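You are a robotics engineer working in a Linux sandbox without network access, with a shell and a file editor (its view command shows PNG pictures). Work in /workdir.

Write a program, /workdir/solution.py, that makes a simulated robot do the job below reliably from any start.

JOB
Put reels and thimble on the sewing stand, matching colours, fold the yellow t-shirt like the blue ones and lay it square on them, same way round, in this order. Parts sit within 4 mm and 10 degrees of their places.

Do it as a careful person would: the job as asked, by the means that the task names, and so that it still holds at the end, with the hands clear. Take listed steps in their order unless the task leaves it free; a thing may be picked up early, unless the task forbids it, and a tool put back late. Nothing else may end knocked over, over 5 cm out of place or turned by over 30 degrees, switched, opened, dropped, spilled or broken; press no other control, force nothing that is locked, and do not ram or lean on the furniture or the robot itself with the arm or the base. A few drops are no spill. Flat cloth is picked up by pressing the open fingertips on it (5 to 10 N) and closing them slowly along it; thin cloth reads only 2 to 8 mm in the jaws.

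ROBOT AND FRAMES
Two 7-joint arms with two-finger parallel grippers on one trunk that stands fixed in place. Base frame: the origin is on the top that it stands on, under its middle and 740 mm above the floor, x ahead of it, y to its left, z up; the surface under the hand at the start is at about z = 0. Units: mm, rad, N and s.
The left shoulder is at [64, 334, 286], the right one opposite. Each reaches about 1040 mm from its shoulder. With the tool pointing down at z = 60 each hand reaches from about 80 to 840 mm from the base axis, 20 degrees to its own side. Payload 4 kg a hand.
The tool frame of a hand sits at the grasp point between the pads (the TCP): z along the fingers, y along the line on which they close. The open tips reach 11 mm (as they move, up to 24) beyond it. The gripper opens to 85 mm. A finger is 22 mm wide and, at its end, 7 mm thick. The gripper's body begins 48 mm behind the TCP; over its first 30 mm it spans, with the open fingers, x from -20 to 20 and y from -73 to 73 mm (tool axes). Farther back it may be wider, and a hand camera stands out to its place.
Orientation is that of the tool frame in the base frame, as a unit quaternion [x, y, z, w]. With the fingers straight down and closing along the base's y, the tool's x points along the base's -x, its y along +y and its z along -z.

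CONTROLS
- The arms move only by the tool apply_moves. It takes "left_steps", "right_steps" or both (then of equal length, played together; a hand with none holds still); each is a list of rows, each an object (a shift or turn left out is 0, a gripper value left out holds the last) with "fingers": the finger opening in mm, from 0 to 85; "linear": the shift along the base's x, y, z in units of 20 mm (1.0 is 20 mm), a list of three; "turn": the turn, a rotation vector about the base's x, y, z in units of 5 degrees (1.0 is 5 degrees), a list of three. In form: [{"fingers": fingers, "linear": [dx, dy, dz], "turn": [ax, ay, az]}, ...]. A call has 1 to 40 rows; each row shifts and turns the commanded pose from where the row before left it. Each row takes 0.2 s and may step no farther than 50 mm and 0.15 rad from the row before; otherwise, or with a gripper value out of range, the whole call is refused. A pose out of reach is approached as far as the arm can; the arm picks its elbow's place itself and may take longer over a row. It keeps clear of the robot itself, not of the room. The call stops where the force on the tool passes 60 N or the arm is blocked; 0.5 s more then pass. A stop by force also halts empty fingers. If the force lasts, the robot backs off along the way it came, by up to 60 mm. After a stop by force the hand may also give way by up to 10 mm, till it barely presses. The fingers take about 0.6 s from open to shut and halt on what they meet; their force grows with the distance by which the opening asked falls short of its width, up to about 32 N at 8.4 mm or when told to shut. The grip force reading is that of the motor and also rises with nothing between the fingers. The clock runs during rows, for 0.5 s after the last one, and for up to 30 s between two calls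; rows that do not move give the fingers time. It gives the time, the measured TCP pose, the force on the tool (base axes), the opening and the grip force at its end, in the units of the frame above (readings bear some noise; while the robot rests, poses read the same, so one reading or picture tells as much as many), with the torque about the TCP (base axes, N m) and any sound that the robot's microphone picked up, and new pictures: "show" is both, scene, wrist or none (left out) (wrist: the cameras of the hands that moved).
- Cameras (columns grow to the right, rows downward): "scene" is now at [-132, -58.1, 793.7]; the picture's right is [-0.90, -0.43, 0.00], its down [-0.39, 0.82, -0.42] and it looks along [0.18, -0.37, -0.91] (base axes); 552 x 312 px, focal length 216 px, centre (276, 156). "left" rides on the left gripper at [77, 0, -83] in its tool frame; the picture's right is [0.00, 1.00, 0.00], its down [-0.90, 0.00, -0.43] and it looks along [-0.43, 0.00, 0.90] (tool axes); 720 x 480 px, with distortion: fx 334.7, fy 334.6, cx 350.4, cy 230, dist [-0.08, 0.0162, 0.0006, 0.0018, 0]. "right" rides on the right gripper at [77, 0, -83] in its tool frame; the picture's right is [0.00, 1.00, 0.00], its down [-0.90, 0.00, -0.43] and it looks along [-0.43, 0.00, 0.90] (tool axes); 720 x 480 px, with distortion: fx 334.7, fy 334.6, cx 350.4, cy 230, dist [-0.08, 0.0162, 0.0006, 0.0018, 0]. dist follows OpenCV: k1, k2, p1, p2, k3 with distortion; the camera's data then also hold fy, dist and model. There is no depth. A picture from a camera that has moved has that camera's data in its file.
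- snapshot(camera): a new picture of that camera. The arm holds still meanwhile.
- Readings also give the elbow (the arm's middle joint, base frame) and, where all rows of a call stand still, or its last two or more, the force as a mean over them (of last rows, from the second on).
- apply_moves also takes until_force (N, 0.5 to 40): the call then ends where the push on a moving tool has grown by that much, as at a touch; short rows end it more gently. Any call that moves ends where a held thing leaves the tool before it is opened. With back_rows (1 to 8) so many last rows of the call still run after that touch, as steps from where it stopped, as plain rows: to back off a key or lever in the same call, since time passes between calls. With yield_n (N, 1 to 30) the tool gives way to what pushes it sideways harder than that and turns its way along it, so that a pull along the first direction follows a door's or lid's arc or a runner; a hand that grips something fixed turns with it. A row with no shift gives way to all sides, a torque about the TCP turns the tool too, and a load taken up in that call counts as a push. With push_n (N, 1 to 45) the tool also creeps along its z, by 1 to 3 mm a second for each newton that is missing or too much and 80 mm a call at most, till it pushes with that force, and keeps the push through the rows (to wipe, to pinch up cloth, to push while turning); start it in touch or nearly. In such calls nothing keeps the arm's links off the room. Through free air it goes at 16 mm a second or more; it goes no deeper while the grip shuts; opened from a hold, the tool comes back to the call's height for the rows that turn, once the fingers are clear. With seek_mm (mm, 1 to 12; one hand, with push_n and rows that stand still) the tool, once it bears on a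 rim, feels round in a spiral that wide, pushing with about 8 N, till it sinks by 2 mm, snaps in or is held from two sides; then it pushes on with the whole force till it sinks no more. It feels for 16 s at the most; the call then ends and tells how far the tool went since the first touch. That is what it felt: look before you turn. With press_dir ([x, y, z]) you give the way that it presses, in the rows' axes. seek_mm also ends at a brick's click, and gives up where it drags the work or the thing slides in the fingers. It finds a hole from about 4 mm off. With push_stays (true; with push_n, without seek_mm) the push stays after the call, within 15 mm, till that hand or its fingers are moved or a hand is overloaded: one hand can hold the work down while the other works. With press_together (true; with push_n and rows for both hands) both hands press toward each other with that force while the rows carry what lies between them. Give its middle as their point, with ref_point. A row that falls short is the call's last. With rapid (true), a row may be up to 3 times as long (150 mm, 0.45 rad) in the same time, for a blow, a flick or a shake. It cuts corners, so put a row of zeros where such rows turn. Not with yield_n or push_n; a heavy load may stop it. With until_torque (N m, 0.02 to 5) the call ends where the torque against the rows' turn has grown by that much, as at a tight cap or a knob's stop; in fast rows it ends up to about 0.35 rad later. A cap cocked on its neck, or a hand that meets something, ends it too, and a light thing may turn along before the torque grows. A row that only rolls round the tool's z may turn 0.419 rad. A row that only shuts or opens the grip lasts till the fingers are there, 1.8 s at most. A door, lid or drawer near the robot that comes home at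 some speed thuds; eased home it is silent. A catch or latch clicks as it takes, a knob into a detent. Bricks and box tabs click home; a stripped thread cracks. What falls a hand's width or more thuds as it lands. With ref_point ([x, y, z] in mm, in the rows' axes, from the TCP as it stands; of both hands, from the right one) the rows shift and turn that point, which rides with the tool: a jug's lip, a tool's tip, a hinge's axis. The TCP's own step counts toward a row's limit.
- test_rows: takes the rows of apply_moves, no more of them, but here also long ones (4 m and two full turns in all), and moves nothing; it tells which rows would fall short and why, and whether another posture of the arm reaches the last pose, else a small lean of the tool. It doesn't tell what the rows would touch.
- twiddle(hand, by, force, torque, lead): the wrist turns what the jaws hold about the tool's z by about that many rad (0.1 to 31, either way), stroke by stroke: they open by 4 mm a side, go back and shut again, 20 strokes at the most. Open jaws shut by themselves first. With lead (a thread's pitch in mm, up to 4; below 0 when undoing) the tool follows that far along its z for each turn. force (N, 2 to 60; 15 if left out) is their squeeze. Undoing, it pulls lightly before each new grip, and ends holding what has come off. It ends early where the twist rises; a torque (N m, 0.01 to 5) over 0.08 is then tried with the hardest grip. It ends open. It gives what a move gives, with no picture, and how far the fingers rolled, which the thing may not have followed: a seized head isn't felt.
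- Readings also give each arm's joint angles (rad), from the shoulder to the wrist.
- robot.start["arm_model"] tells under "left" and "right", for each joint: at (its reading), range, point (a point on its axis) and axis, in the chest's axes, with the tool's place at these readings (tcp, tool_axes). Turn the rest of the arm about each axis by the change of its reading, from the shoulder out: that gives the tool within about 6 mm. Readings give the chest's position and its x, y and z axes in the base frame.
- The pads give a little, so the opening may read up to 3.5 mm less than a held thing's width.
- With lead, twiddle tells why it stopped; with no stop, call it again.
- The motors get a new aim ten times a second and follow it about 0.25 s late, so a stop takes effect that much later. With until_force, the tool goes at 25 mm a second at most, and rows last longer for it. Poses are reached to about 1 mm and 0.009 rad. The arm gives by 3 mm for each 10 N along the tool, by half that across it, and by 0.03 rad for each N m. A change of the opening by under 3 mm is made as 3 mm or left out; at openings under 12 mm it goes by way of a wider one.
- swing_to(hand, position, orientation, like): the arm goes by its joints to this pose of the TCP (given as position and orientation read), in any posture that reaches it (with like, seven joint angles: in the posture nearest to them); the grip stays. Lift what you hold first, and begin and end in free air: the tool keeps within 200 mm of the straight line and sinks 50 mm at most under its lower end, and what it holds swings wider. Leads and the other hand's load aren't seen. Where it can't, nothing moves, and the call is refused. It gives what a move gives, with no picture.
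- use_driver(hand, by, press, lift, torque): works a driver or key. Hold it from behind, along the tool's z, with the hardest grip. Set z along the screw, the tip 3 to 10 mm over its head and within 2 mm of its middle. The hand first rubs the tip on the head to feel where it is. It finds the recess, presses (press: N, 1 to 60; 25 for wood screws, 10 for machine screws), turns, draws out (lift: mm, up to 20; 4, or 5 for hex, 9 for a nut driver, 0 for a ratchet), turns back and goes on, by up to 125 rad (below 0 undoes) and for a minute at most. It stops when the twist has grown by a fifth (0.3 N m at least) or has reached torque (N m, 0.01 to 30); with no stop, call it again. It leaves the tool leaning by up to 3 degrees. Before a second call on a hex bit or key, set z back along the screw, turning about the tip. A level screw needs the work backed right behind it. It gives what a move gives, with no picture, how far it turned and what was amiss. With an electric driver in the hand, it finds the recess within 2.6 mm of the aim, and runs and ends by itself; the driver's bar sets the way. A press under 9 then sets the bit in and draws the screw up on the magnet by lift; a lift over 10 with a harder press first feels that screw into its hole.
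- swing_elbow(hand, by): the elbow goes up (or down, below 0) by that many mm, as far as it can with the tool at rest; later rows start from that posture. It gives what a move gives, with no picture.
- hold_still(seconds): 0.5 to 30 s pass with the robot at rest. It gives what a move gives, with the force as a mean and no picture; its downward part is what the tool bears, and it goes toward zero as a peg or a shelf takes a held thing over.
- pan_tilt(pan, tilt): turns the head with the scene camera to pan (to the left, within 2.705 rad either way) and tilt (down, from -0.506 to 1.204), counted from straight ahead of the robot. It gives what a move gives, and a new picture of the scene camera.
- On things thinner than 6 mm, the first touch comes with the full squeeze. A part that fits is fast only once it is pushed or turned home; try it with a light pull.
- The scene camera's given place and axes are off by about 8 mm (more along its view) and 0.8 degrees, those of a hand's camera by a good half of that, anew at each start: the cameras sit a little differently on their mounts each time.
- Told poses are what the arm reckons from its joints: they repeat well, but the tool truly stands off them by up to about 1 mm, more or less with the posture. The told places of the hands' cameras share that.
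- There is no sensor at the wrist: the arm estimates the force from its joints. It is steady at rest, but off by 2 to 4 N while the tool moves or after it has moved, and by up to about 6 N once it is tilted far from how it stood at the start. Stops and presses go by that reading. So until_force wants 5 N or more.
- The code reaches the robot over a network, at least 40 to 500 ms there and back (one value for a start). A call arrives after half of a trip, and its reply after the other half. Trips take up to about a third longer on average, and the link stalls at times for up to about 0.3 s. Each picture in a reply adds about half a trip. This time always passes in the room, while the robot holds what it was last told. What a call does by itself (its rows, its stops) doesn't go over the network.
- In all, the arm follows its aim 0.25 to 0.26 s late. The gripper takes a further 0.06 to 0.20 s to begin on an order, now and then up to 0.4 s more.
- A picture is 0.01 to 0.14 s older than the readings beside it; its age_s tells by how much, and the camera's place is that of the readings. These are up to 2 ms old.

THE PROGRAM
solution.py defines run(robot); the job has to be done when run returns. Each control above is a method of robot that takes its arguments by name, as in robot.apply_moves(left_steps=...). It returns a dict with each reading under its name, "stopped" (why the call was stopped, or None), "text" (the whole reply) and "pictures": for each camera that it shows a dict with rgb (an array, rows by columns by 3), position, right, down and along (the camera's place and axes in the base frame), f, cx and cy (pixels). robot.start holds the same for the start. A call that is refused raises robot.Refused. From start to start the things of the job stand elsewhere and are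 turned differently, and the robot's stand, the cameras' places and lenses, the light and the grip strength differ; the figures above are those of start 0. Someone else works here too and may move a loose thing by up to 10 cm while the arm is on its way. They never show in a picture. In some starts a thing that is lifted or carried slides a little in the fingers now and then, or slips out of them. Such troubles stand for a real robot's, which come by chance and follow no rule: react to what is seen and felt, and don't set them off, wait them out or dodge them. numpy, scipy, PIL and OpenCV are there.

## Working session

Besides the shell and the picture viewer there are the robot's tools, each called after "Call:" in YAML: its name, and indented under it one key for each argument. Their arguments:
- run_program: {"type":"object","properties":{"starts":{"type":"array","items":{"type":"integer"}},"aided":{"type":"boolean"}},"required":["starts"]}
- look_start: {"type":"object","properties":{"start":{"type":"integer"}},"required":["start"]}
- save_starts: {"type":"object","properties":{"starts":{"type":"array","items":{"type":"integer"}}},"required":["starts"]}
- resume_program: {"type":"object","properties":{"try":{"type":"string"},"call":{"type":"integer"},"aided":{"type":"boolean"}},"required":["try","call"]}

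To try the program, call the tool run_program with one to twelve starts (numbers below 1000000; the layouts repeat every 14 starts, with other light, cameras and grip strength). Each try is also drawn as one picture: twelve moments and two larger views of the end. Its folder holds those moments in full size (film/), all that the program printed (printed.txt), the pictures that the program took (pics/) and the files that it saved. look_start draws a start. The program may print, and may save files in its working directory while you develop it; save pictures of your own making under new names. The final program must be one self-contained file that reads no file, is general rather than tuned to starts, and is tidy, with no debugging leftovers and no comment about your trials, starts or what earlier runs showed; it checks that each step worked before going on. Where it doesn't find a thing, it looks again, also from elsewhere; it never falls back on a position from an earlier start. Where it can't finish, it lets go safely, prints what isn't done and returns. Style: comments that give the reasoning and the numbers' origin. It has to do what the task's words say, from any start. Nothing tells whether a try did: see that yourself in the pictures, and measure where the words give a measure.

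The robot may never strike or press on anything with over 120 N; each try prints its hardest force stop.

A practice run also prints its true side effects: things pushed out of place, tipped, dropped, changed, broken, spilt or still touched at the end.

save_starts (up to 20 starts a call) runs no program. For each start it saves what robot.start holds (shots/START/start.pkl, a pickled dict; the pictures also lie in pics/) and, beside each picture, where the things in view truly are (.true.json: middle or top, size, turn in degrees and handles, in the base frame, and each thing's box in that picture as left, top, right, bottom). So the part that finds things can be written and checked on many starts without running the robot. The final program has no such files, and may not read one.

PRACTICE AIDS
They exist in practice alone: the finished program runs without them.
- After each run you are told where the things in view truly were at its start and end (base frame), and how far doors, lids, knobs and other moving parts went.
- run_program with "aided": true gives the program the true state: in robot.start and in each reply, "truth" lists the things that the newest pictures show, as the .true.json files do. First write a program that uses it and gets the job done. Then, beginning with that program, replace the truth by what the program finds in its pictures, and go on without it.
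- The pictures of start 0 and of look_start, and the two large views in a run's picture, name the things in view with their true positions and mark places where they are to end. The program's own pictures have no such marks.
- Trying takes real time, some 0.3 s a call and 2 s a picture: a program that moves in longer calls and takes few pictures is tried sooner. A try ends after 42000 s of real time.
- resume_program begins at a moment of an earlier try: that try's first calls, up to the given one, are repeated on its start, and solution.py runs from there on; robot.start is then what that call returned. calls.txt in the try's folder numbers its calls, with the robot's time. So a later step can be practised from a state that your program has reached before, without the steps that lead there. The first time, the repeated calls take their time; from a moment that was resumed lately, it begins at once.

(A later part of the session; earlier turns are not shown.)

```bash
cd /workdir; cat src/a_base.py src/b_motion.py
```

```text
"""Puts four thread reels and a thimble on the sewing stand, then folds the yellow t-shirt onto the blue pile.

Things are found by fitting their known shapes to the colours and edges in pictures; with no depth
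to go by, each is taken to rest on the top or on something of known height.  Every step is checked
by the fingers' opening or by a new picture, and one that failed is planned anew from what is seen.
Sizes of things are measured in pictures, those of the robot come from its data sheet.  Plans are
ranked by costs, in which 1 stands for a hand that has to lean by 1 rad from how it should be.
Units are mm, rad and N, in the robot's base frame.
"""

from collections import namedtuple
from contextlib import suppress
from copy import copy

import cv2
import numpy as np
from scipy import ndimage
from scipy.optimize import least_squares, linear_sum_assignment
from scipy.spatial import cKDTree
from scipy.spatial.transform import Rotation as Rot

HANDS = ("left", "right")
OTHER = {"left": "right", "right": "left"}
SIDE = {"left": 1, "right": -1}
X, Y, UP = np.eye(3)


class Trouble(Exception):
    """A step did not work out; the caller looks again and starts it anew."""


# ---------------------------------------------------------------- geometry

def vec(*values):
    return np.array(values, float)


def norm(v):
    return np.linalg.norm(v, axis=-1)


def unit(v):
    v = np.asarray(v, float)
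    return v / (norm(v)[..., None] + 1e-12)


def at(p, z=0.0):
    """The point over or under p at height z."""
    return vec(p[0], p[1], z)


def wrap(angle):
    return (angle + np.pi) % (2 * np.pi) - np.pi


def bearing(v):
    return np.arctan2(v[1], v[0])


def toward(angle):
    return vec(np.cos(angle), np.sin(angle), 0)


def pointing(yaw, pitch):
    return np.stack([np.cos(yaw) * np.cos(pitch), np.sin(yaw) * np.cos(pitch), np.sin(pitch)], -1)


def turn(axis, angle):
    return Rot.from_rotvec(unit(axis) * angle).as_matrix()


def turn_between(first, second):
    """Rotation vector, in base axes, that takes one orientation to another."""
    return Rot.from_matrix(second @ first.T).as_rotvec()


def tool_axes(fingers, camera):
    """Orientation with the fingers along one direction and the camera to the side of another."""
    z = unit(fingers)
    x = unit(camera - z * (z @ camera))
    return np.stack([x, np.cross(z, x), z], 1)


def ring(radius, z=0.0, count=12):
    angles = np.arange(count) * 2 * np.pi / count
    return np.stack([radius * np.cos(angles), radius * np.sin(angles), np.full(count, z, float)], 1)


def combinations(*ranges):
    """One row for each way to take a value from every range."""
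    return np.stack(np.meshgrid(*ranges, indexing="ij"), -1).reshape(-1, len(ranges)).astype(float)


def placed(points, poses):
    """The points of a thing that stands at (x, y, yaw); for many poses, one set for each."""
    points, poses = np.asarray(points, float), np.asarray(poses, float)
    x, y, yaw = (poses[..., k].reshape(poses.shape[:-1] + (1,) * (points.ndim - 1)) for k in range(3))
    u, v, w = np.moveaxis(points, -1, 0)
    return np.stack([x + u * np.cos(yaw) - v * np.sin(yaw), y + u * np.sin(yaw) + v * np.cos(yaw), w + 0 * x], -1)


def seen_from(points, pose):
    """The reverse of placed: points in the frame of a thing that stands at (x, y, yaw)."""
    return (points - at(pose)) @ turn(UP, pose[2])


def cheapest(options):
    return min(options, key=lambda option: option[0])


def climb(score, start, spans, rounds=4):
    """The best of ever finer grids about `start`, and its score."""
    steps = combinations(*[(0, -0.5, 0.5, -1, 1) if span else (0,) for span in spans]) * spans
    for k in range(rounds):
        trials = start + steps * 0.45 ** k
        values = score(trials)
        start = trials[values.argmax()]
    return start, values.max()


# ---------------------------------------------------------------- the arms

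TIP = 24.0          # shut fingertips reach this far beyond the TCP (data sheet)
BITE = 17.0         # pinched cloth sits this far beyond the TCP, just inside the tips

# A waypoint: the point `reach` mm along the fingers goes to p.  R is the wished
# orientation; `firm` weighs it about the tool's x, y and z, so that a hand that
# is far out or close to its own base may lean where the step allows it.
# On the way there the wrist may `unwind` from its stop by a whole turn.
Key = namedtuple("Key", "p R fingers firm reach unwind", defaults=(None, None, (1, 1, 1), 0.0, True))
EXACT = (40, 40, 40)


def finger_reach(opening):
    """How far the tips stand beyond the TCP: they swing on an arc, from 24 mm shut to 11 mm open."""
    return TIP - 13.0 * (opening / 85.0) ** 2.5


def on_mast(z):
    """The middle of the head's mast, which leans back by 1 in 5 (measured in pictures)."""
    return (12 - 0.2 * z) * X + z * UP


class Arm:
    """Kinematics from robot.start["arm_model"], with balls for the arm's bulk."""

    # (link, height in the upright arm above the shoulder, radius), sized from pictures of the arm
    LINK_BALLS = ((1, 105, 50), (1, 210, 48), (2, 315, 48), (2, 421, 58),
                  (3, 525, 46), (3, 630, 42), (4, 735, 48), (5, 810, 42))
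    # (x, y, z in the tool frame, radius): flange, its sensor head, gripper body,
    # knuckles, hand camera and, last, the fingers
    TOOL_BALLS = ((0, 0, -165, 44), (55, 25, -165, 24), (55, -25, -165, 24), (-35, 0, -125, 30),
                  (0, 0, -100, 42), (0, 42, -62, 24), (0, -42, -62, 24), (82, 0, -93, 28),
                  (0, 0, -25, 24), (0, 0, 8, 15))

    def __init__(self, hand, model, chest):
        self.side = SIDE[hand]
        self.limits = np.array(model["range"], float)
        self.rest = np.array(model["at"], float)
        self.points = np.array(model["point"]) + chest
        self.cross = np.array([np.cross(np.eye(3), a) for a in unit(model["axis"])])
        self.tcp = np.array(model["tcp"]) + chest
        self.axes = Rot.from_matrix(np.array(model["tool_axes"]).T).as_matrix()
        self.shoulder = at(self.points[0], self.points[1, 2])
        R, t = (a[0] for a in self._links(np.zeros((1, 7))))
        self.link = np.array([b[0] for b in self.LINK_BALLS] + [6] * len(self.TOOL_BALLS))
        self.radius = np.array([b[-1] for b in self.LINK_BALLS + self.TOOL_BALLS], float)
        # The room kept from the other arm: the robot's own guard stops two links 22 mm apart, two hands 5 mm apart.
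        self.berth = self.radius + np.where(self.link < 6, 32, 14)
        self.centres = np.array([R[k].T @ (self.shoulder + h * UP - t[k]) for k, h, _ in self.LINK_BALLS]
                                + [self.tcp + self.axes @ b[:3] for b in self.TOOL_BALLS])

    def _links(self, Q):
        angle = (Q - self.rest)[:, :, None, None]
        R = np.eye(3) + np.sin(angle) * self.cross + (1 - np.cos(angle)) * (self.cross @ self.cross)
        t = self.points[..., None] - R @ self.points[..., None]
        for k in range(1, 7):
            t[:, k] = R[:, k - 1] @ t[:, k] + t[:, k - 1]
            R[:, k] = R[:, k - 1] @ R[:, k]
        return R, t[..., 0]

    def poses(self, Q):
        """TCP, tool axes and ball centres for each row of joint angles."""
        R, t = self._links(Q)
        balls = (R[:, self.link] @ self.centres[..., None])[..., 0] + t[:, self.link]
        return R[:, 6] @ self.tcp + t[:, 6], R[:, 6] @ self.axes, balls

    def pose(self, q):
        return tuple(a[0] for a in self.poses(q[None]))

    def elbow_up(self, tcp, R):
        """Closed-form posture with the elbow on top; it ignores the links' 12 mm offsets."""
        upper, fore, hand = (norm(a - b) for a, b in ((self.points[3], self.points[1]),
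                                                      (self.points[5], self.points[3]),
                                                      (self.tcp, self.points[5])))
        wrist = tcp - hand * R[:, 2] - self.shoulder
        bend = np.arccos(np.clip((wrist @ wrist - upper ** 2 - fore ** 2) / (2 * upper * fore), -0.8, 0.9))
        lift = (np.arctan2(norm(wrist[:2]), wrist[2])
                - np.arctan2(fore * np.sin(bend), upper + fore * np.cos(bend)))
        W = turn(Y, -lift - bend) @ turn(UP, -bearing(wrist)) @ R * (-1, -1, 1)
        q = vec(-self.side * bearing(wrist), lift, 0, bend, self.side * np.arctan2(W[1, 2], W[0, 2]),
                np.arccos(np.clip(W[2, 2], -1, 1)), self.side * np.arctan2(W[2, 1], -W[2, 0]))
        return np.clip(q, *self.limits.T)


class Room:
    """What the arms keep off: the top, upright cylinders on it, and walls."""

    def __init__(self, arms):
        # x, y, radius, height: the foot of the head's mast with its bracket, and the arms' feet
        self.fixed = [(-40, 0, 35, 120), (25, 0, 45, 120)] + [(*a.shoulder[:2], 55, 340) for a in arms]
        self.things = {}
        self.low, self.high = vec(-2000, -2000), vec(2000, 2000)

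    def gap(self, points, without=None):
        posts = np.array(self.fixed + [c for name, group in self.things.items() if name != without for c in group], float)
        out = norm(points[..., None, :2] - posts[:, :2]) - posts[:, 2]
        over = points[..., None, 2] - posts[:, 3]
        gap = np.hypot(np.maximum(out, 0), np.maximum(over, 0)) + np.minimum(np.maximum(out, over), 0)
        # Some 60 cm over the top, a rail stands 3 cm out of the wall; so the walls count as leaning in.
        walls = np.minimum(points[..., :2] - self.low, self.high - points[..., :2]) - np.maximum(points[..., 2:] - 300, 0) / 9
        return np.minimum(np.minimum(gap.min(-1), walls.min(-1)), norm(points - on_mast(points[..., 2:])) - 28)


class Body:
    """The robot's newest readings, and moves through waypoints for one hand or both."""

    CLEARANCE = 14.0
    # Kept from each joint's ends, because the robot places the elbow a little
    # differently from this model.  The upper arm stays off the vertical, the
    # elbow off the stretched arm, and the wrist bends one way only.
    SPARE = np.array([(0.3, 0.3), (2.42, 0.3), (0.5, 0.5), (0.35, 0.1), (0.3, 0.3), (2.4, 0.1), (0.2, 0.2)])

    def __init__(self, robot):
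        self.robot = robot
        self.state = dict(robot.start)
        chest = vec(*self.state["chest position"])
        self.arm = {h: Arm(h, self.state["arm_model"][h], chest) for h in HANDS}
        self.room = Room(self.arm.values())
        self.jammed, self.missed = set(), {h: [] for h in HANDS}

    def call(self, control, **arguments):
        try:
            reply = getattr(self.robot, control)(**arguments)
        except self.robot.Refused as refusal:
            raise Trouble(f"{control} was refused: {refusal}") from None
        self.state.update(reply)
        return reply

    def position(self, hand, reach=0.0):
        return vec(*self.state[hand + "_position"]) + reach * self.axes(hand)[:, 2]

    def axes(self, hand):
        return Rot.from_quat(self.state[hand + "_orientation"]).as_matrix()

    def joints(self, hand):
        return vec(*self.state[hand + "_joint angles"])

    def opening(self, hand):
        return self.state[hand + "_grip_width"]

    def force(self, hand):
        return vec(*self.state[hand + "_ft_force"])

    def _strain(self, hand, Q, key, other):
        """Weighted misfits of the postures Q for a waypoint; `other` holds the other arm's balls."""
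        arm = self.arm[hand]
        tcp, R, balls = arm.poses(Q)
        twist = Rot.from_matrix(key.R.T @ R).as_rotvec()
        low, high = arm.limits[:, 0] + self.SPARE[:, 0], arm.limits[:, 1] - self.SPARE[:, 1]
        gap = self.room.gap(balls)
        gap[:, :-2] = np.minimum(gap[:, :-2], balls[:, :-2, 2] + 6)
        gap[:, [0, -2, -1]] = np.inf  # the arm is joined to its foot, and the fingers are meant to touch
        tool = slice(len(arm.LINK_BALLS), None)
        own = norm(balls[:, tool, None] - balls[:, None, :3]) - arm.radius[:3]
        gap[:, tool] = np.minimum(gap[:, tool], own.min(-1))
        crowding = [np.maximum(self.CLEARANCE + arm.radius - gap, 0)]
        if other is not None:
            apart = (norm(balls[:, :, None] - other) - arm.berth).min(-1)
            crowding.append(np.maximum(arm.berth - apart, 0))
        return np.hstack([0.5 * (tcp + key.reach * R[:, :, 2] - key.p), twist * key.firm,
                          30 * (np.maximum(Q - high, 0) + np.minimum(Q - low, 0)),
                          1.5 * Q[:, 2:3] * (0.25 + np.abs(np.sin(Q[:, 1:2]))), 0.12 * np.hstack(crowding)])

    def _settle(self, hand, q, key, other, rounds):
        """Damped Gauss-Newton steps on the strain; gives the posture and its cost."""
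        probe = np.vstack([np.zeros(7), 1e-4 * np.eye(7)])
        shares = vec(0, 0.1, 0.3, 0.6, 1)[:, None]
        for _ in range(rounds):
            strain = self._strain(hand, q + probe, key, other)
            slope = (strain[1:] - strain[0]) / 1e-4
            step = -np.linalg.solve(slope @ slope.T + 0.02 * np.eye(7), slope @ strain[0])
            trials = q + shares * step * min(1, 0.4 / (np.abs(step).max() + 1e-9))
            # The position weighs so much that each trial is first pulled back onto it.
            tcp, R, _ = self.arm[hand].poses(trials)
            aim = strain[0, :3] + (trials - q) @ slope[:, :3]
            trials += (aim - 0.5 * (tcp + key.reach * R[:, :, 2] - key.p)) @ np.linalg.pinv(slope[:, :3], 0.02)
            costs = (self._strain(hand, trials, key, other) ** 2).sum(1)
            q, cost = trials[costs.argmin()], costs.min()
            if costs[0] - cost < 1e-4:
                break
        return q, cost

    def posture(self, hand, key, near=None, other=None, rounds=20):
        """The best posture for a waypoint and its cost: about the square of the lean it needs, in rad."""
        seeds = [self.arm[hand].elbow_up(key.p - key.reach * key.R[:, 2], key.R)]
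        if near is not None and np.abs(near - seeds[0]).max() > 0.7:
            seeds = [near] + seeds * bool(key.unwind or np.abs(near - seeds[0]).max() < np.pi)
        found = [self._settle(hand, q, key, other, rounds) for q in seeds]
        travel = [0 if near is None else 0.01 * norm(q - near) ** 2 for q, _ in found]
        return found[np.argmin([cost + way for (_, cost), way in zip(found, travel)])]

    def balls(self, hand, q=None):
        return self.arm[hand].pose(self.joints(hand) if q is None else q)[2]

    def _postures(self, starts, keys):
        """Postures of both arms at a waypoint for each hand that moves, and what they cost."""
        ends, costs = dict(starts), {}
        for h in keys:
            ends[h] = self.posture(h, keys[h], starts[h])[0]
        if len(keys) == 2:  # each arm gives way by half
            ends = {h: (q + self._settle(h, q, keys[h], self.balls(OTHER[h], ends[OTHER[h]]), 4)[0]) / 2 for h, q in ends.items()}
        for h in list(keys) * len(keys):
            ends[h], costs[h] = self._settle(h, ends[h], keys[h], self.balls(OTHER[h], ends[OTHER[h]]), 6)
        return ends, sum(costs.values())

    def effort(self, ways, bound=np.inf):
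        """How awkward a plan is, up to a bound."""
        postures, total = {h: self.joints(h) for h in HANDS}, 0.0
        for keys in zip(*ways.values()):
            if total > bound:
                break
            ends, cost = self._postures(postures, dict(zip(ways, keys)))
            travel = max(np.abs(ends[h] - postures[h]).max() for h in ways)
            total += cost + 0.01 * travel ** 2 + 0.003 * sum(ends[h][6] ** 2 for h in ways)
            postures = ends
        return total

    def _leg(self, starts, keys, step):
        """Postures, row by row, on the straight way from the postures `starts` to a waypoint for each hand."""
        ends = self._postures(starts, keys)[0]
        ways, count = {}, 1
        for h, key in keys.items():
            tcp, R, _ = self.arm[h].pose(starts[h])
            p, spin = tcp + key.reach * R[:, 2], turn_between(R, self.arm[h].pose(ends[h])[1])
            # The shortest turn may run the wrist into its stop; then the joints show the way.
            halfway = self.arm[h].pose((starts[h] + ends[h]) / 2)[1]
            by_joints = norm(turn_between(turn(spin, norm(spin) / 2) @ R, halfway)) > 0.5
            ways[h] = p, R, spin, by_joints
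            angle = np.abs(ends[h] - starts[h]).max() if by_joints else norm(spin)
            count = int(max(count, np.ceil(norm(key.p - p) / step), np.ceil(angle / 0.13)))
        now, track = dict(starts), []
        for done in range(count):
            share = (done + 1) / count
            for h, (p, R, spin, by_joints) in ways.items():
                wish = (self.arm[h].pose(starts[h] + share * (ends[h] - starts[h]))[1] if by_joints
                        else turn(spin, share * norm(spin)) @ R)
                key = keys[h]._replace(p=p + share * (keys[h].p - p), R=wish, firm=np.maximum(keys[h].firm, 3))
                now[h] = self._settle(h, now[h] + (ends[h] - now[h]) / (count - done), key,
                                      self.balls(OTHER[h], now[OTHER[h]]), 3)[0]
            track.append(dict(now))
        return track

    def rows(self, ways, step=45.0):
        """Rows for apply_moves that take each hand through its list of waypoints."""
        postures = {h: self.joints(h) for h in HANDS}
        last = {h: (self.position(h), self.axes(h)) for h in ways}
        rows = {h: [] for h in ways}
        for keys in zip(*ways.values()):
            keys = {h: k if k.R is not None else k._replace(R=last[h][1]) for h, k in zip(ways, keys)}
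            origin = {h: last[h][0] + k.reach * last[h][1][:, 2] for h, k in keys.items()}
            track = self._leg(postures, keys, step)
            for index, postures in enumerate(track):
                steps = {}
                for h, key in keys.items():
                    R = self.arm[h].pose(postures[h])[1]
                    if index == len(track) - 1 and norm(turn_between(R, key.R)) < 0.01:
                        R = key.R
                    tcp = origin[h] + (index + 1) / len(track) * (key.p - origin[h]) - key.reach * R[:, 2]
                    steps[h] = tcp - last[h][0], turn_between(last[h][1], R)
                    last[h] = tcp, R
                # A row may step 50 mm and 0.15 rad, in units of 20 mm and 5 degrees.
                parts = int(max(max(norm(s) / 49.5, norm(w) / 0.149) for s, w in steps.values())) + 1
                for h, (shift, spin) in steps.items():
                    row = {"linear": (shift / parts / 20).tolist(), "turn": (np.degrees(spin) / parts / 5).tolist()}
                    if keys[h].fingers is not None:
                        row["fingers"] = float(keys[h].fingers)
                    rows[h] += [row] * parts
        return rows

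    def play(self, rows, show="none", **options):
        """Runs rows, at most 40 or about 70 degrees of turning to a call; a stop not asked for is a trouble.
        The reply lists under "short" the hands that fell behind, which ends the rows too."""
        count = len(next(iter(rows.values())))
        turning = max(sum(norm(row.get("turn", [0])) for row in r) for r in rows.values())
        for some in np.array_split(np.arange(count), max(-(-count // 40), round(turning / 14))):
            for hand in rows if turning > 1 else ():
                self.raise_elbow(hand)
            aims = {h: self.position(h) + 20 * sum(vec(*r[k].get("linear", [0])) for k in some) for h, r in rows.items()}
            reply = self.call("apply_moves", **{h + "_steps": [r[k] for k in some] for h, r in rows.items()},
                              show=show if some[-1] == count - 1 else "none", **options)
            short = [h for h in rows if norm(self.position(h) - aims[h]) > 25]
            if reply["stopped"]:
                self.jammed.update(h for h in rows if "blocked" in reply["stopped"])
                if "until_force" not in options and "push_n" not in options:
                    raise Trouble(reply["stopped"])
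            if reply["stopped"] or short:
                break
        return {**reply, "short": short}

    def raise_elbow(self, hand, limit=0.42):
        """Turns of the tool swing the elbow sideways, while the plans count on it being within 10 cm of the top."""
        q = self.joints(hand)
        if abs(q[2]) * (0.25 + abs(np.sin(q[1]))) > limit:
            self.call("swing_elbow", hand=hand, by=150)
            q = self.joints(hand)
            if q[1] < 0 and abs(q[2]) > 1.2:
                self.jammed.add(hand)
                raise Trouble(f"the {hand} elbow went up on the far side of its shoulder")

    def move(self, ways, step=45.0, **options):
        """Takes each hand through its waypoints.  If one falls behind, an elbow may be in its way."""
        ways = {h: [way] if isinstance(way, Key) else way for h, way in ways.items()}
        for elbows in ((), HANDS):
            for hand in elbows:
                self.raise_elbow(hand, 0.12)
            reply = self.play(self.rows(ways, step), **options)
            if not reply["short"]:
                return reply
        for hand in reply["short"]:
            self.jammed.add(hand)
            self.missed[hand].append(ways[hand][-1].p)
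        raise Trouble(f"the {hand} hand did not get where it should")

    def _snags(self, hand, way):
        """How deep the arm would cut into a margin of 6 mm around anything, row by row."""
        arm, postures, depths = self.arm[hand], {h: self.joints(h) for h in HANDS}, []
        other = self.balls(OTHER[hand])
        for key in way:
            for postures in self._leg(postures, {hand: key}, 45.0):
                balls = self.balls(hand, postures[hand])
                gap = np.minimum(self.room.gap(balls), (norm(balls[:, None] - other) - arm.berth).min(1))
                # The robot's own guard stops a hand some 35 mm sooner at the foot of its arm.
                foot = norm(balls[:, :2] - arm.shoulder[:2]) - 90 + np.maximum(balls[:, 2] - 340, 0)
                gap[len(arm.LINK_BALLS):] = np.minimum(gap, foot)[len(arm.LINK_BALLS):]
                cramped = 0.05 * max(230 - norm(balls[-1, :2] - arm.shoulder[:2]), 0)  # the arm is folded up tight there
                depths.append(np.maximum(arm.radius + 6 - gap, 0)[1:].max() + cramped)
        return depths

    def travel(self, hand, *keys, **options):
        """A move that goes round whatever stands in the straight way to its first waypoint."""
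        here, goal = self.position(hand), keys[0].p
        halfway = self.arm[hand].pose((self.joints(hand) + self.posture(hand, keys[0])[0]) / 2)
        aside, best = unit(np.cross(UP, goal - here)), ([], self._snags(hand, keys[:1]))
        vias = [at(halfway[0], max(here[2], goal[2])), at(halfway[0], 380)]
        for via in vias + [(here + goal) / 2 + d * aside + 40 * UP for d in (110, -110, 240, -240)]:
            if any(best[1]):
                detour = [Key(via, halfway[1], keys[0].fingers)]
                best = min(best, (detour, self._snags(hand, detour + [keys[0]])), key=lambda way: sum(way[1]))
        if max(best[1]) > max(best[1][0], min(best[1][-1], 35), 16):  # the balls are 10 mm bulkier than the arm
            self.missed[hand].append(keys[-1].p)
            raise Trouble(f"there is no free way for the {hand} hand")
        return self.move({hand: best[0] + list(keys)}, **options)

    def rest(self, hand, outward=0.1, reach=450, height=380):
        way = toward(SIDE[hand] * outward)
        return Key(at(self.arm[hand].shoulder + reach * way, height), tool_axes(-UP, way))

    def make_way(self, hand, keys):
        """Takes the other arm out of the room that this one needs at these waypoints."""
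        other, radius = OTHER[hand], self.arm[hand].radius
        needed = np.array([self.balls(hand, self.posture(hand, key)[0]) for key in keys])

        def gap(q):
            return (norm(needed[:, :, None] - self.balls(other, q)) - radius - radius[:, None]).min()

        if gap(None) < 110:
            rests = [self.rest(other, a, *place) for a in (-0.3, 0.1, 0.5, 0.9) for place in ((300, 450), (450, 380))]
            costs = [cost + max(130 - gap(q), 0) / 100 + 0.01 * norm(q - self.joints(other))
                     for q, cost in (self.posture(other, rest, other=self.balls(hand)) for rest in rests)]
            self.travel(other, rests[np.argmin(costs)])

    def unjam(self):
        """Brings an arm that rows could not move on back to rest by its joints."""
        while self.jammed:
            hand = self.jammed.pop()
            rest = self.rest(hand)
            for _ in range(3):
                away = 26 * UP + sum(20 * unit(at(self.position(hand) - p))
                                     for p in (self.arm[hand].shoulder, self.position(OTHER[hand])))
                self.call("apply_moves", **{hand + "_steps": [{"linear": (away / 20).tolist()}] * 2})
                with suppress(Trouble):
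                    self.call("swing_to", hand=hand, position=rest.p.tolist(), like=self.posture(hand, rest)[0].tolist(),
                              orientation=Rot.from_matrix(rest.R).as_quat().tolist())
                    break

    def persist(self, step):
        """Does a step, and does it anew after a trouble."""
        for _ in range(3):
            self.unjam()
            with suppress(Trouble):
                return step()
        raise Trouble("the arms do not get free")

    def shift(self, shifts, step=45.0, fingers=None, **options):
        """A straight move of each hand by its own vector, without a turn."""
        count = int(max(norm(s) for s in shifts.values()) / step) + 1
        grip = {} if fingers is None else {"fingers": float(fingers)}
        return self.play({h: [{"linear": (s / count / 20).tolist(), **grip}] * count
                          for h, s in shifts.items()}, **options)

    def grip(self, hands, *openings):
        """Takes the fingers through the openings given, a row for each."""
        return self.play({h: [{"fingers": float(w)} for w in openings] for h in hands})
```

```bash
cd /workdir; cat src/g_outline.py src/h_pair.py
```

```text
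# ---------------------------------------------------------------- seeing the shirts

# A shirt's frame has its origin at the back of the neck, x across and y toward the collar.
# All sizes are measured in pictures.  Outlines run clockwise.
SHIRT_LENGTH, SHIRT_HALF = 405.0, 158.0     # from the neck to the hem, and to the side
FOLD_LENGTH, FOLD_HALF = 201.0, 89.0        # the same for a folded blue shirt


def mirrored(*half):
    """An outline from the points on its side of positive x."""
    half = np.array([at(p) for p in half])
    return np.vstack([half[::-1] * (-1, 1, 1), half])


COLLAR = mirrored((0.5, 1), (30, 4), (52, 11), (62, 2), (FOLD_HALF, -10))
FOLDED = np.vstack([COLLAR, -mirrored((FOLD_HALF, FOLD_LENGTH), (FOLD_HALF, 25))])
SLEEVE = np.array([at(p) for p in ((FOLD_HALF, -10), (150, -37), (252, -96), (202, -176), (165, -169), (167, -240))])


class Patch:
    """The largest piece of cloth of one colour, as it looks from above."""

    def __init__(self, views, middle, kind, z=4.0, brink=np.inf):
        self.views, self.plan = views, Plan(views, middle, 400, z=z, brink=brink)
        mask = self.plan.patch(self.plan.kinds & kind > 0)
        self.area = mask.sum() * self.plan.cell ** 2
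        if self.area < 4000:
            raise Trouble("a shirt is not to be seen")
        cells = np.where(mask, ndimage.distance_transform_edt(mask) - 0.5, 0.5 - ndimage.distance_transform_edt(~mask))
        self.depths = np.float32(cells * self.plan.cell)
        self.rim = self.plan.contour(mask)
        self.middle = (self.rim.min(0) + self.rim.max(0)) / 2

    def depth(self, points):
        """How far inside the outline points are."""
        return sample(self.depths, self.plan.cells(points))

    def inner(self, depth):
        return self.plan.points[self.depths > depth]

    def fit(self, corners, poses, slack):
        """Which share of an edge lies within about `slack` mm of the outline, and runs along it."""
        points, along = outline(corners, 7, closed=False)
        inner, outer = (self.depth(placed(points + d * np.cross(along, UP), poses)) for d in (3, -3))
        return (np.exp(-((inner + outer) / 2 / slack) ** 2) * np.clip((inner - outer) / 6, 0, 1) ** 2).mean(-1)

    def matches(self, score, slack, yaws=(0, 2 * np.pi)):
        """The frames, with their origins on the outline, that score best, and their scores; the best comes first."""
        poses = np.array([(*p[:2], yaw) for p in self.rim[::len(self.rim) // 300 + 1] for yaw in np.arange(*yaws, 0.08)])
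        seeds = peaks(poses, score(poses, 1.8 * slack), -1, 25)[:6]
        return sorted((climb(lambda trials: score(trials, slack), seed, (7, 7, 0.08)) for seed in seeds), key=lambda fit: -fit[1])

    def collar(self, yaws=(0, 2 * np.pi)):
        """The shirt's frame, and the face that shows there: 1 is the front, -1 the back, 0 no collar."""
        def score(poses, slack):
            # The collar's ends stand out like two horns, which chance edges lack.
            horns = (self.depth(placed(mirrored((51, 5)), poses)).min(-1)
                     - self.depth(placed(mirrored((15, 5), (69, 5)), poses)).max(-1))
            sleeves = [[self.fit((edge * (side, 1, 1))[::side], poses, 2.2 * slack)
                        for edge in (SLEEVE[:3], SLEEVE[2:4], SLEEVE[3:])] for side in (1, -1)]
            return self.fit(COLLAR, poses, slack) + 0.05 * np.clip(horns, -2, 6) + np.cbrt(np.prod(sleeves, 1)).max(0)

        fits = self.matches(score, 4, yaws)
        lines = [self.neckline(pose)[0] if value > 0.55 else 0 for pose, value in fits]
        log('   COLLAR', *[f'{p * (1, 1, 57.3)} {v:.2f} {n:.3f};' for (p, v), n in zip(fits, lines) if v > 0.55 or v == fits[0][1]])
        if max(lines) > 0.025:
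            return fits[np.argmax(lines)][0], 1
        # Chance edges score up to 0.86.
        return fits[0][0], int(fits[0][1] > 0.87) * (1 if lines[0] > 0.009 else -1)

    def neckline(self, pose, play=6):
        """How dark the best U-shaped line under the neck is (0.04 on a smooth front, 0.004 at most on the back),
        and the x of its middle, which is looked for within `play` mm."""
        points = placed(np.dstack([*np.meshgrid(np.arange(-100, 101), np.arange(20, -91, -1)), np.full((111, 201), self.plan.z)]), pose)
        view, = nearest_views(self.views[:2], points.mean((0, 1)))    # a third view is a slanting one
        light = cv2.GaussianBlur(sample(view.colour, view.project(points))[..., 2], (0, 0), 1.0)
        sag, skew, half, power = combinations(np.arange(42, 68, 1.5), np.arange(-12, 13, 3), (57, 61, 65), (2.2, 2.7, 3.3)).T[..., None]
        t = np.linspace(-0.88, 0.88, 45)
        curves = np.stack([100 + t * half + skew * (1 - t * t), 20 + sag * (1 - np.abs(t) ** power)], -1)
        across = unit(np.gradient(curves, axis=1))[..., ::-1] * (-4, 4)

        def darkness(lines):
            valley = np.minimum(sample(light, lines + across), sample(light, lines - across)) - sample(light, lines)
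            return np.clip(valley, -0.06, 0.06).mean(1).max()

        return max((darkness(curves + (x, 0)), x) for x in np.arange(-play, play + 1, 1.5))

    def span(self, pose, xs):
        """The y of the upper and of the lower edge at each x of a shirt's frame."""
        ys = np.arange(450.0, -450, -1)
        inside = self.depth(placed(combinations(xs, ys, [0]).reshape(len(xs), -1, 3), pose)) > 0
        return ys[inside.argmax(1)], ys[-1 - inside[:, ::-1].argmax(1)]

    def edging(self):
        """Points just inside the outline, where a pinch catches the edge."""
        return self.plan.points[np.abs(self.depths - 9.5) < 1.5] * (1, 1, 0)

    def on_sleeve(self, pose, aim, free):
        """The free point of a sleeve's edge next to an aim in the shirt's frame; None if there is none beyond the shoulder."""
        points = self.edging()
        x, y, _ = seen_from(points, pose).T
        ways = np.where((np.sign(aim[0]) * x > 135) & (y > -190) & free(points), np.hypot(x - aim[0], y - aim[1]), np.inf)
        return points[ways.argmin()] if np.isfinite(ways).any() else None

    def corners(self, free):
        """For each hand, a free corner to spread the shirt from.  Where the hem shows, that is its end on the hand's
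        side, since one cuff would only lead to the other again.  Otherwise it is a guess at a cuff: a sharp corner
        7 to 14 cm from a notch like the armpit.  Laid down, sleeves point ahead."""
        def filled(spots, blur):
            return sample(cv2.GaussianBlur(np.float32(self.depths > 0), (0, 0), blur / self.plan.cell), self.plan.cells(spots))

        points, rim, (hem, value) = self.edging(), self.rim[::3], self.far_end(180)
        notch = (filled(rim, 20) * (np.abs(norm(points[:, None] - rim) - 105) < 35)).max(1)
        scores = {h: -norm(points - placed((SIDE[h] * SHIRT_HALF, 0, 0), hem)) / 100 if value > 0.7
                  else notch - 2 * filled(points, 55) + points[:, 0] / 2000 for h in HANDS}
        return [(h, points[np.argmax(score + 5 * free(points))]) for h, score in scores.items()]

    def far_end(self, length):
        """The frame of the body's end that faces away from the robot, from so much of both sides, and its score."""
        edge = -mirrored((SHIRT_HALF, 0), (SHIRT_HALF, -length))
        return self.matches(lambda *trial: np.cbrt(np.prod([self.fit(edge[k:k + 2], *trial) for k in range(3)], 0)), 9, (0.7, 2.5))[0]

    def waist(self):
        """If the body lies flat: the hem's frame, and in it the hem's two ends, set 20 mm in."""
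        pose, value = self.far_end(180)
        log('   HEM', pose * (1, 1, 57.3), round(value, 2), self.area)
        # The shoulders lie flopped over.  With cloth up to 302 mm from the hem, the neck stays beyond the waist's pinch.
        if value < 0.55 or self.depth(placed(combinations((-115, 0, 115), (25, 120, 215, 302), [0]), pose)).min() < 0:
            return None
        spots = []
        for side in (-1, 1):
            hem, edge = self.depth(placed([[(side * 130, 12, 0)] * 5, [(side * 140, y, 0) for y in range(150, 200, 10)]], pose))
            spots.append((side * (140 + np.median(edge) - 20), 12 - hem[0], 0))
        return pose, np.array(spots)

    def halved(self):
        """The shirt's frame, if it lies front up with a straight fold at the right length from the neck."""
        xs, (pose, value) = np.arange(-120, 121, 10), self.far_end(30)
        slope, offset = np.polyfit(xs, self.span(pose, xs)[1], 1)
        pose = vec(*placed((0, offset, 0), pose)[:2], pose[2] + slope)
        tops, fold = self.span(pose, xs)
        length = tops[np.abs(xs) < 25].min()
        if np.abs(fold).max() > 10 or not 190 < length < 223:
            log('   HALVED', round(value, 2), length, np.abs(fold).max())
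            return None
        # The hem may peep out a little beyond the neck.
        darkness, x = max(self.neckline(vec(*placed((0, length - peep, 0), pose)[:2], pose[2]), 24) for peep in (0, 8))
        log('   HALVED', round(value, 2), length, np.abs(fold).max(), round(darkness, 3), x)
        return vec(*placed((x, length, 0), pose)[:2], pose[2]) if darkness * value > 0.016 else None

    def flaws(self, pile):
        """By how much the outline misses each rule for a neat fold on the pile, as a share of what is allowed."""
        rim = seen_from(self.rim, pile)[:, :2]
        off = rim - rim.mean(0)
        edges = np.array([[np.median(rim[sign * off[:, k] > np.abs(off[:, 1 - k]), k]) for k in (0, 1)] for sign in (-1, 1)])
        errors = edges - ((-FOLD_HALF, -FOLD_LENGTH), (FOLD_HALF, 2))
        necks = placed(combinations([edges[:, 0].mean()], edges[1, 1] + (-16, -8, 0), [0]), pile)
        lines = [self.neckline(vec(*neck[:2], pile[2]), 15)[0] for neck in necks]
        log('   EDGES', errors.ravel(), np.abs(edges - (rim.min(0), rim.max(0))).ravel(), np.array(lines) * 1000)
        # The job allows 25 mm and, for what sticks out, 15 mm; a fifth is kept for the error of measuring.
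        # The blue shirts' rounded sides leave their size open by 0 to 10 mm more, which narrows that window to 5 +- 16.
        return {"edges": np.abs(errors).max() / 20, "size": np.abs(errors[1] - errors[0] - 5).max() / 16,
                "sticking out": np.abs(edges - (rim.min(0), rim.max(0) - (0, 10))).max() / 12,
                "corners": (1 - self.area / np.prod(edges[1] - edges[0])) / 0.07, "collar": 0.018 / max(*lines, 1e-3),
                "pile moved": np.count_nonzero(self.plan.kinds[self.depths < -12] == BLUE) * self.plan.cell ** 2 / 2800}


# ---------------------------------------------------------------- cloth in two hands

# Both hands, as the ends of a line: they are `half` mm to either side of (x, y, z) and face along
# `angle`, with the wrists leaning ahead by `lean` and the left hand `rise` mm above the middle.
Line = namedtuple("Line", "x y z angle half lean rise", defaults=(0, 0))
LEVEL = (25, 1, 3)      # firmness that keeps both fingertips equally high
LOOSE = (1, 1, 3)


def ends(lines, hand):
    x, y, z, angle, half, _, rise = np.moveaxis(np.asarray(lines, float), -1, 0)
    return np.stack([x, y, z], -1) + SIDE[hand] * np.stack([-half * np.sin(angle), half * np.cos(angle), rise], -1)


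def line_through(left, right):
    across = (left - right) / 2
    return Line(*(left + right) / 2, wrap(bearing(across) - np.pi / 2), norm(across[:2]), 0, across[2])


def laid_out(lines, poses):
    """Lines that are given in a shirt's frame, for the shirt at one pose or at many."""
    lines, poses = np.asarray(lines, float), np.asarray(poses, float)
    result = lines + np.zeros(poses.shape[:-1] + (1, 1))
    result[..., :3], result[..., 3] = placed(lines[:, :3], poses), wrap(lines[:, 3] + poses[..., 2:])
    return result


class Pair:
    """Pinches cloth and carries it in both hands."""

    def __init__(self, scene):
        self.body, self.table = scene.body, scene.table
        self.yaws = dict.fromkeys(HANDS, 0.0)   # where each hand's camera is, counted from the line's angle

    def line(self):
        return line_through(*(self.body.position(h, BITE) for h in HANDS))

    def holds(self, hand):
        return 0.6 < self.body.opening(hand) < 22

    def keys(self, lines, yaws=None, opening=None):
        """Waypoints for carrying cloth or, with an opening, for pinching it."""
        ways = {h: [] for h in HANDS}
        for line in lines:
            # Aloft, hands that are one behind the other lean to their own sides, so that the forearms do not cross.
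            ahead = unit(sum(unit(at(line) - at(arm.shoulder)) for arm in self.body.arm.values()))
            spread = max(85 - line[4] * toward(line[3]) @ ahead, 0) / 310 * np.clip(line[2] / 150 - 0.7, 0, 1)
            for h, yaw in (yaws or self.yaws).items():
                R = turn(ahead, -SIDE[h] * spread) @ turn(UP, line[3]) @ turn(Y, line[5]) @ leaning(yaw)
                ways[h].append(Key(ends(line, h), R, opening, LEVEL if opening else LOOSE, BITE, bool(opening)))
        return ways

    def cleared(self, line, room):
        """The line moved ahead till the hands have that room from their shoulders, and the cloth 11 cm less from mast and feet."""
        line, posts = vec(*line), np.array(self.body.room.fixed)[:, None, :2]
        while (norm(np.linspace(ends(line, "left"), ends(line, "right"), 7)[:, :2] - posts).min() < room - 110
               or any(norm(at(ends(line, h) - arm.shoulder)) < room for h, arm in self.body.arm.items())):
            line[0] += 10
        return line

    def sweep(self, first, last):
        """Lines from one to another, bowed out so that hands and hanging cloth pass in front of mast and feet."""
        first, last = vec(*first), vec(*last)
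        count = int(max(abs(last[3] - first[3]) / 0.5, norm(last[:2] - first[:2]) / 110)) + 1
        return [self.cleared(line, 300) for line in np.linspace(first, last, count + 1)[1:-1]] + [last]

    # ---- planning

    def awkward(self, lines):
        """A quick measure of how hard some lines are to reach, good enough to rank thousands of sites."""
        cost = (np.maximum(np.abs(lines[..., 1]) - 300, 0) / 130) ** 2  # far aside, the next stage is out of reach
        for hand, arm in self.body.arm.items():
            points = ends(lines, hand)
            near, far = norm(points[..., :2] - arm.shoulder[:2]), norm(points + 150 * UP - arm.shoulder)
            cost += (np.maximum(290 - near, 0) / 120) ** 4 + (np.maximum(far - 700, 0) / 230) ** 4
            cost += (np.maximum(80 - self.body.room.gap(points + 90 * UP), 0) / 30) ** 2
            cost += (np.maximum(35 - self.body.room.gap(points), 0) / 10) ** 2
            cost += (np.maximum(130 - points[..., 0], 0) / 30) ** 2  # in front of mast and feet
            cost += 6 * sum(norm(points - p) < 50 for p in self.body.missed[hand])
        return cost.sum(-1)

    def sites(self, path, shape):
        """For each of a few directions, the best place at which to lay cloth along a path, as (cost, pose).
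        The rows of `shape` give, for some y of the path's frame: the cloth's half width, by how much it may
        overlap other things, and which share of an overhang at the front edge is forgiven."""
        along, *columns = np.transpose(shape)
        across, ys = combinations(np.linspace(-1, 1, 9), np.linspace(along[0], along[-1], 6)).T
        halves, spares, droop = (np.interp(ys, along, column) for column in columns)
        cloth = np.stack([across * halves, ys, 0 * ys], 1)
        # Sagging cloth may brush the pile, but not what could tip; the stretched edge would drag anything along.
        down = np.linspace(path[0], path[-1], 5)
        *swept, taut = np.linspace(ends(down, "left"), ends(down, "right"), 9, axis=1)
        swept = np.array(swept)[:, ::2] * [(1, 1, sag) for sag in (0.7, 0.3, 0.15, 0.3, 0.7)]
        floor, gap = Plan([], self.table.middle, 900, cell=10.0, z=10.0), self.body.room.gap
        free = np.float32(np.minimum(gap(floor.points), self.table.inside(floor.points) + self.table.RIM))
        for angle in np.linspace(-0.7, 0.7, 7):
            poses = self.table.spots(15, [angle - path[-1].angle], margin=-10)
            poses = poses[poses[:, 0] > 100]
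            points = placed(cloth, poses)
            points[..., 0] -= droop * np.maximum(points[..., 0] - self.table.edges[1, 0], 0)
            gaps = sample(free, floor.cells(points)) + spares
            costs = ((np.maximum(20 - gaps, 0) / 15) ** 2 + (np.maximum(80 - gaps, 0) / 200) ** 2).sum(1)
            costs += ((np.maximum(30 - gap(placed(swept, poses), "pile"), 0) / 12) ** 2).sum((1, 2))
            costs += 15 * (gap(placed(taut, poses)).min(1) < 12)
            costs += self.awkward(laid_out([*path, 0.75 * down[-1] + 0.25 * down[-2]], poses))
            yield costs.min(), poses[costs.argmin()]

    def route(self, take, middle, start):
        """Lines that peel cloth up toward its middle and carry it, hanging, to where its laying starts."""
        take, start = Line(*take), Line(*start)
        x, y = (middle[:2] + take[:2]) / 2
        # With one hand behind the other, the near one would rise into the other's forearm: they turn aside.
        inward = abs(np.sin(take.angle)) * (np.clip(y, -200, 200) - y)
        top = start._replace(x=max(x, take.x), y=y + inward, z=start.z + 25, angle=np.clip(take.angle, -1, 1))
        low, top = self.cleared(top._replace(x=x, y=y + inward / 2, z=take.z + 130), 170), self.cleared(top, 230)
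        return [low, top, *self.sweep(top, start)]

    def plan(self, folds, middle, bound=np.inf, twist=np.pi / 2):
        """The easiest way to make one of some folds, each a line to pinch and lines to lay: (cost, yaws, *fold).
        The fingers close at the angle `twist` to the line."""
        options = []
        for take, lay in folds:
            for yaws in combinations(*[(twist, twist - np.pi)] * 2):
                yaws = dict(zip(HANDS, yaws))
                grips, keys = self.keys([take], yaws, 30), self.keys([*self.route(take, middle, lay[0]), *lay[1::2]], yaws)
                ways = {h: grips[h] + keys[h] for h in HANDS}
                options.append((self.body.effort(grips), ways, yaws, take, lay))
        best = (bound,)
        for _, ways, *fold in sorted(options, key=lambda option: option[0]):
            best = cheapest([best, (self.body.effort(ways, best[0]), *fold)])
        return best

    # ---- moving

    def pinch(self, grips, press=0.5, least=None):
        """Sets the open fingertips on cloth that lies at each key's height, and shuts them.  Their lowest corner
        aims `press` mm under that height; the arm gives 1 mm to 3 N.  A hand may have a `least` width to catch."""
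        body, hands = self.body, list(grips)
        for heights, deeper in (((110, 40), press), ((40,), press + 2)):
            body.move({h: [grips[h]._replace(p=grips[h].p + z * UP) for z in heights] for h in hands})
            rows = {}
            for h in hands:
                depth = body.position(h, TIP - deeper)[2] - 11 * abs(body.axes(h)[2, 0]) - grips[h].p[2]
                rises = [-0.4 * depth] * 2 + [-0.1 * depth] * 2 + [0.05] * 6 + [5] * 2
                rows[h] = [{"linear": [0, 0, float(rise) / 20], "fingers": grips[h].fingers * (k < 5)} for k, rise in enumerate(rises)]
            body.play(rows)
            hands = [h for h in hands if not self.holds(h) or body.opening(h) < (least or {}).get(h, 1.8)]
            if not hands:
                return
        if not all(self.holds(h) for h in grips):
            self.let_go(grips)
            raise Trouble("the fingers shut on nothing")

    def take(self, line, opening, **how):
        """Pinches with both hands at the ends of a line."""
        if min(self.body.room.gap(ends(line, h)) for h in HANDS) < 10:
            raise Trouble("the shirt lies on something")
        here, grips = self.line(), {h: keys[0] for h, keys in self.keys([line], opening=opening).items()}
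        way = self.sweep(here._replace(half=max(here.half, 150)), line._replace(z=line.z + 200, half=max(line.half, 150)))
        self.body.move({h: [key._replace(p=ends(over, h), firm=LOOSE) for over in way[len(way) // 2 - 1:]]
                        for h, key in grips.items()})
        self.pinch(grips, **how)

    def lay(self, route, lines):
        """Carries the cloth along a route and lays it down."""
        self.body.move(self.keys(route))
        PEEK('hang')
        self.body.move(self.keys(lines[1:]), step=28)
        PEEK('laid')
        self.let_go(HANDS)
        here = self.line()
        if abs(here.angle) > 0.8:
            # One behind the other, neither hand could leave by itself.
            way = self.sweep(here._replace(z=200, half=max(here.half, 120)), Line(max(here.x, 300), here.y, 300, 0, 150))
            self.body.move({h: [Key(ends(line, h), DOWN, None, LOOSE, BITE) for line in way[len(way) // 2 - 1:]] for h in HANDS})

    def let_go(self, hands, opening=30):
        self.body.grip(hands, opening)
        self.body.shift({h: 30 * UP - 50 * self.body.axes(h)[:, 2] for h in hands}, step=28)
```

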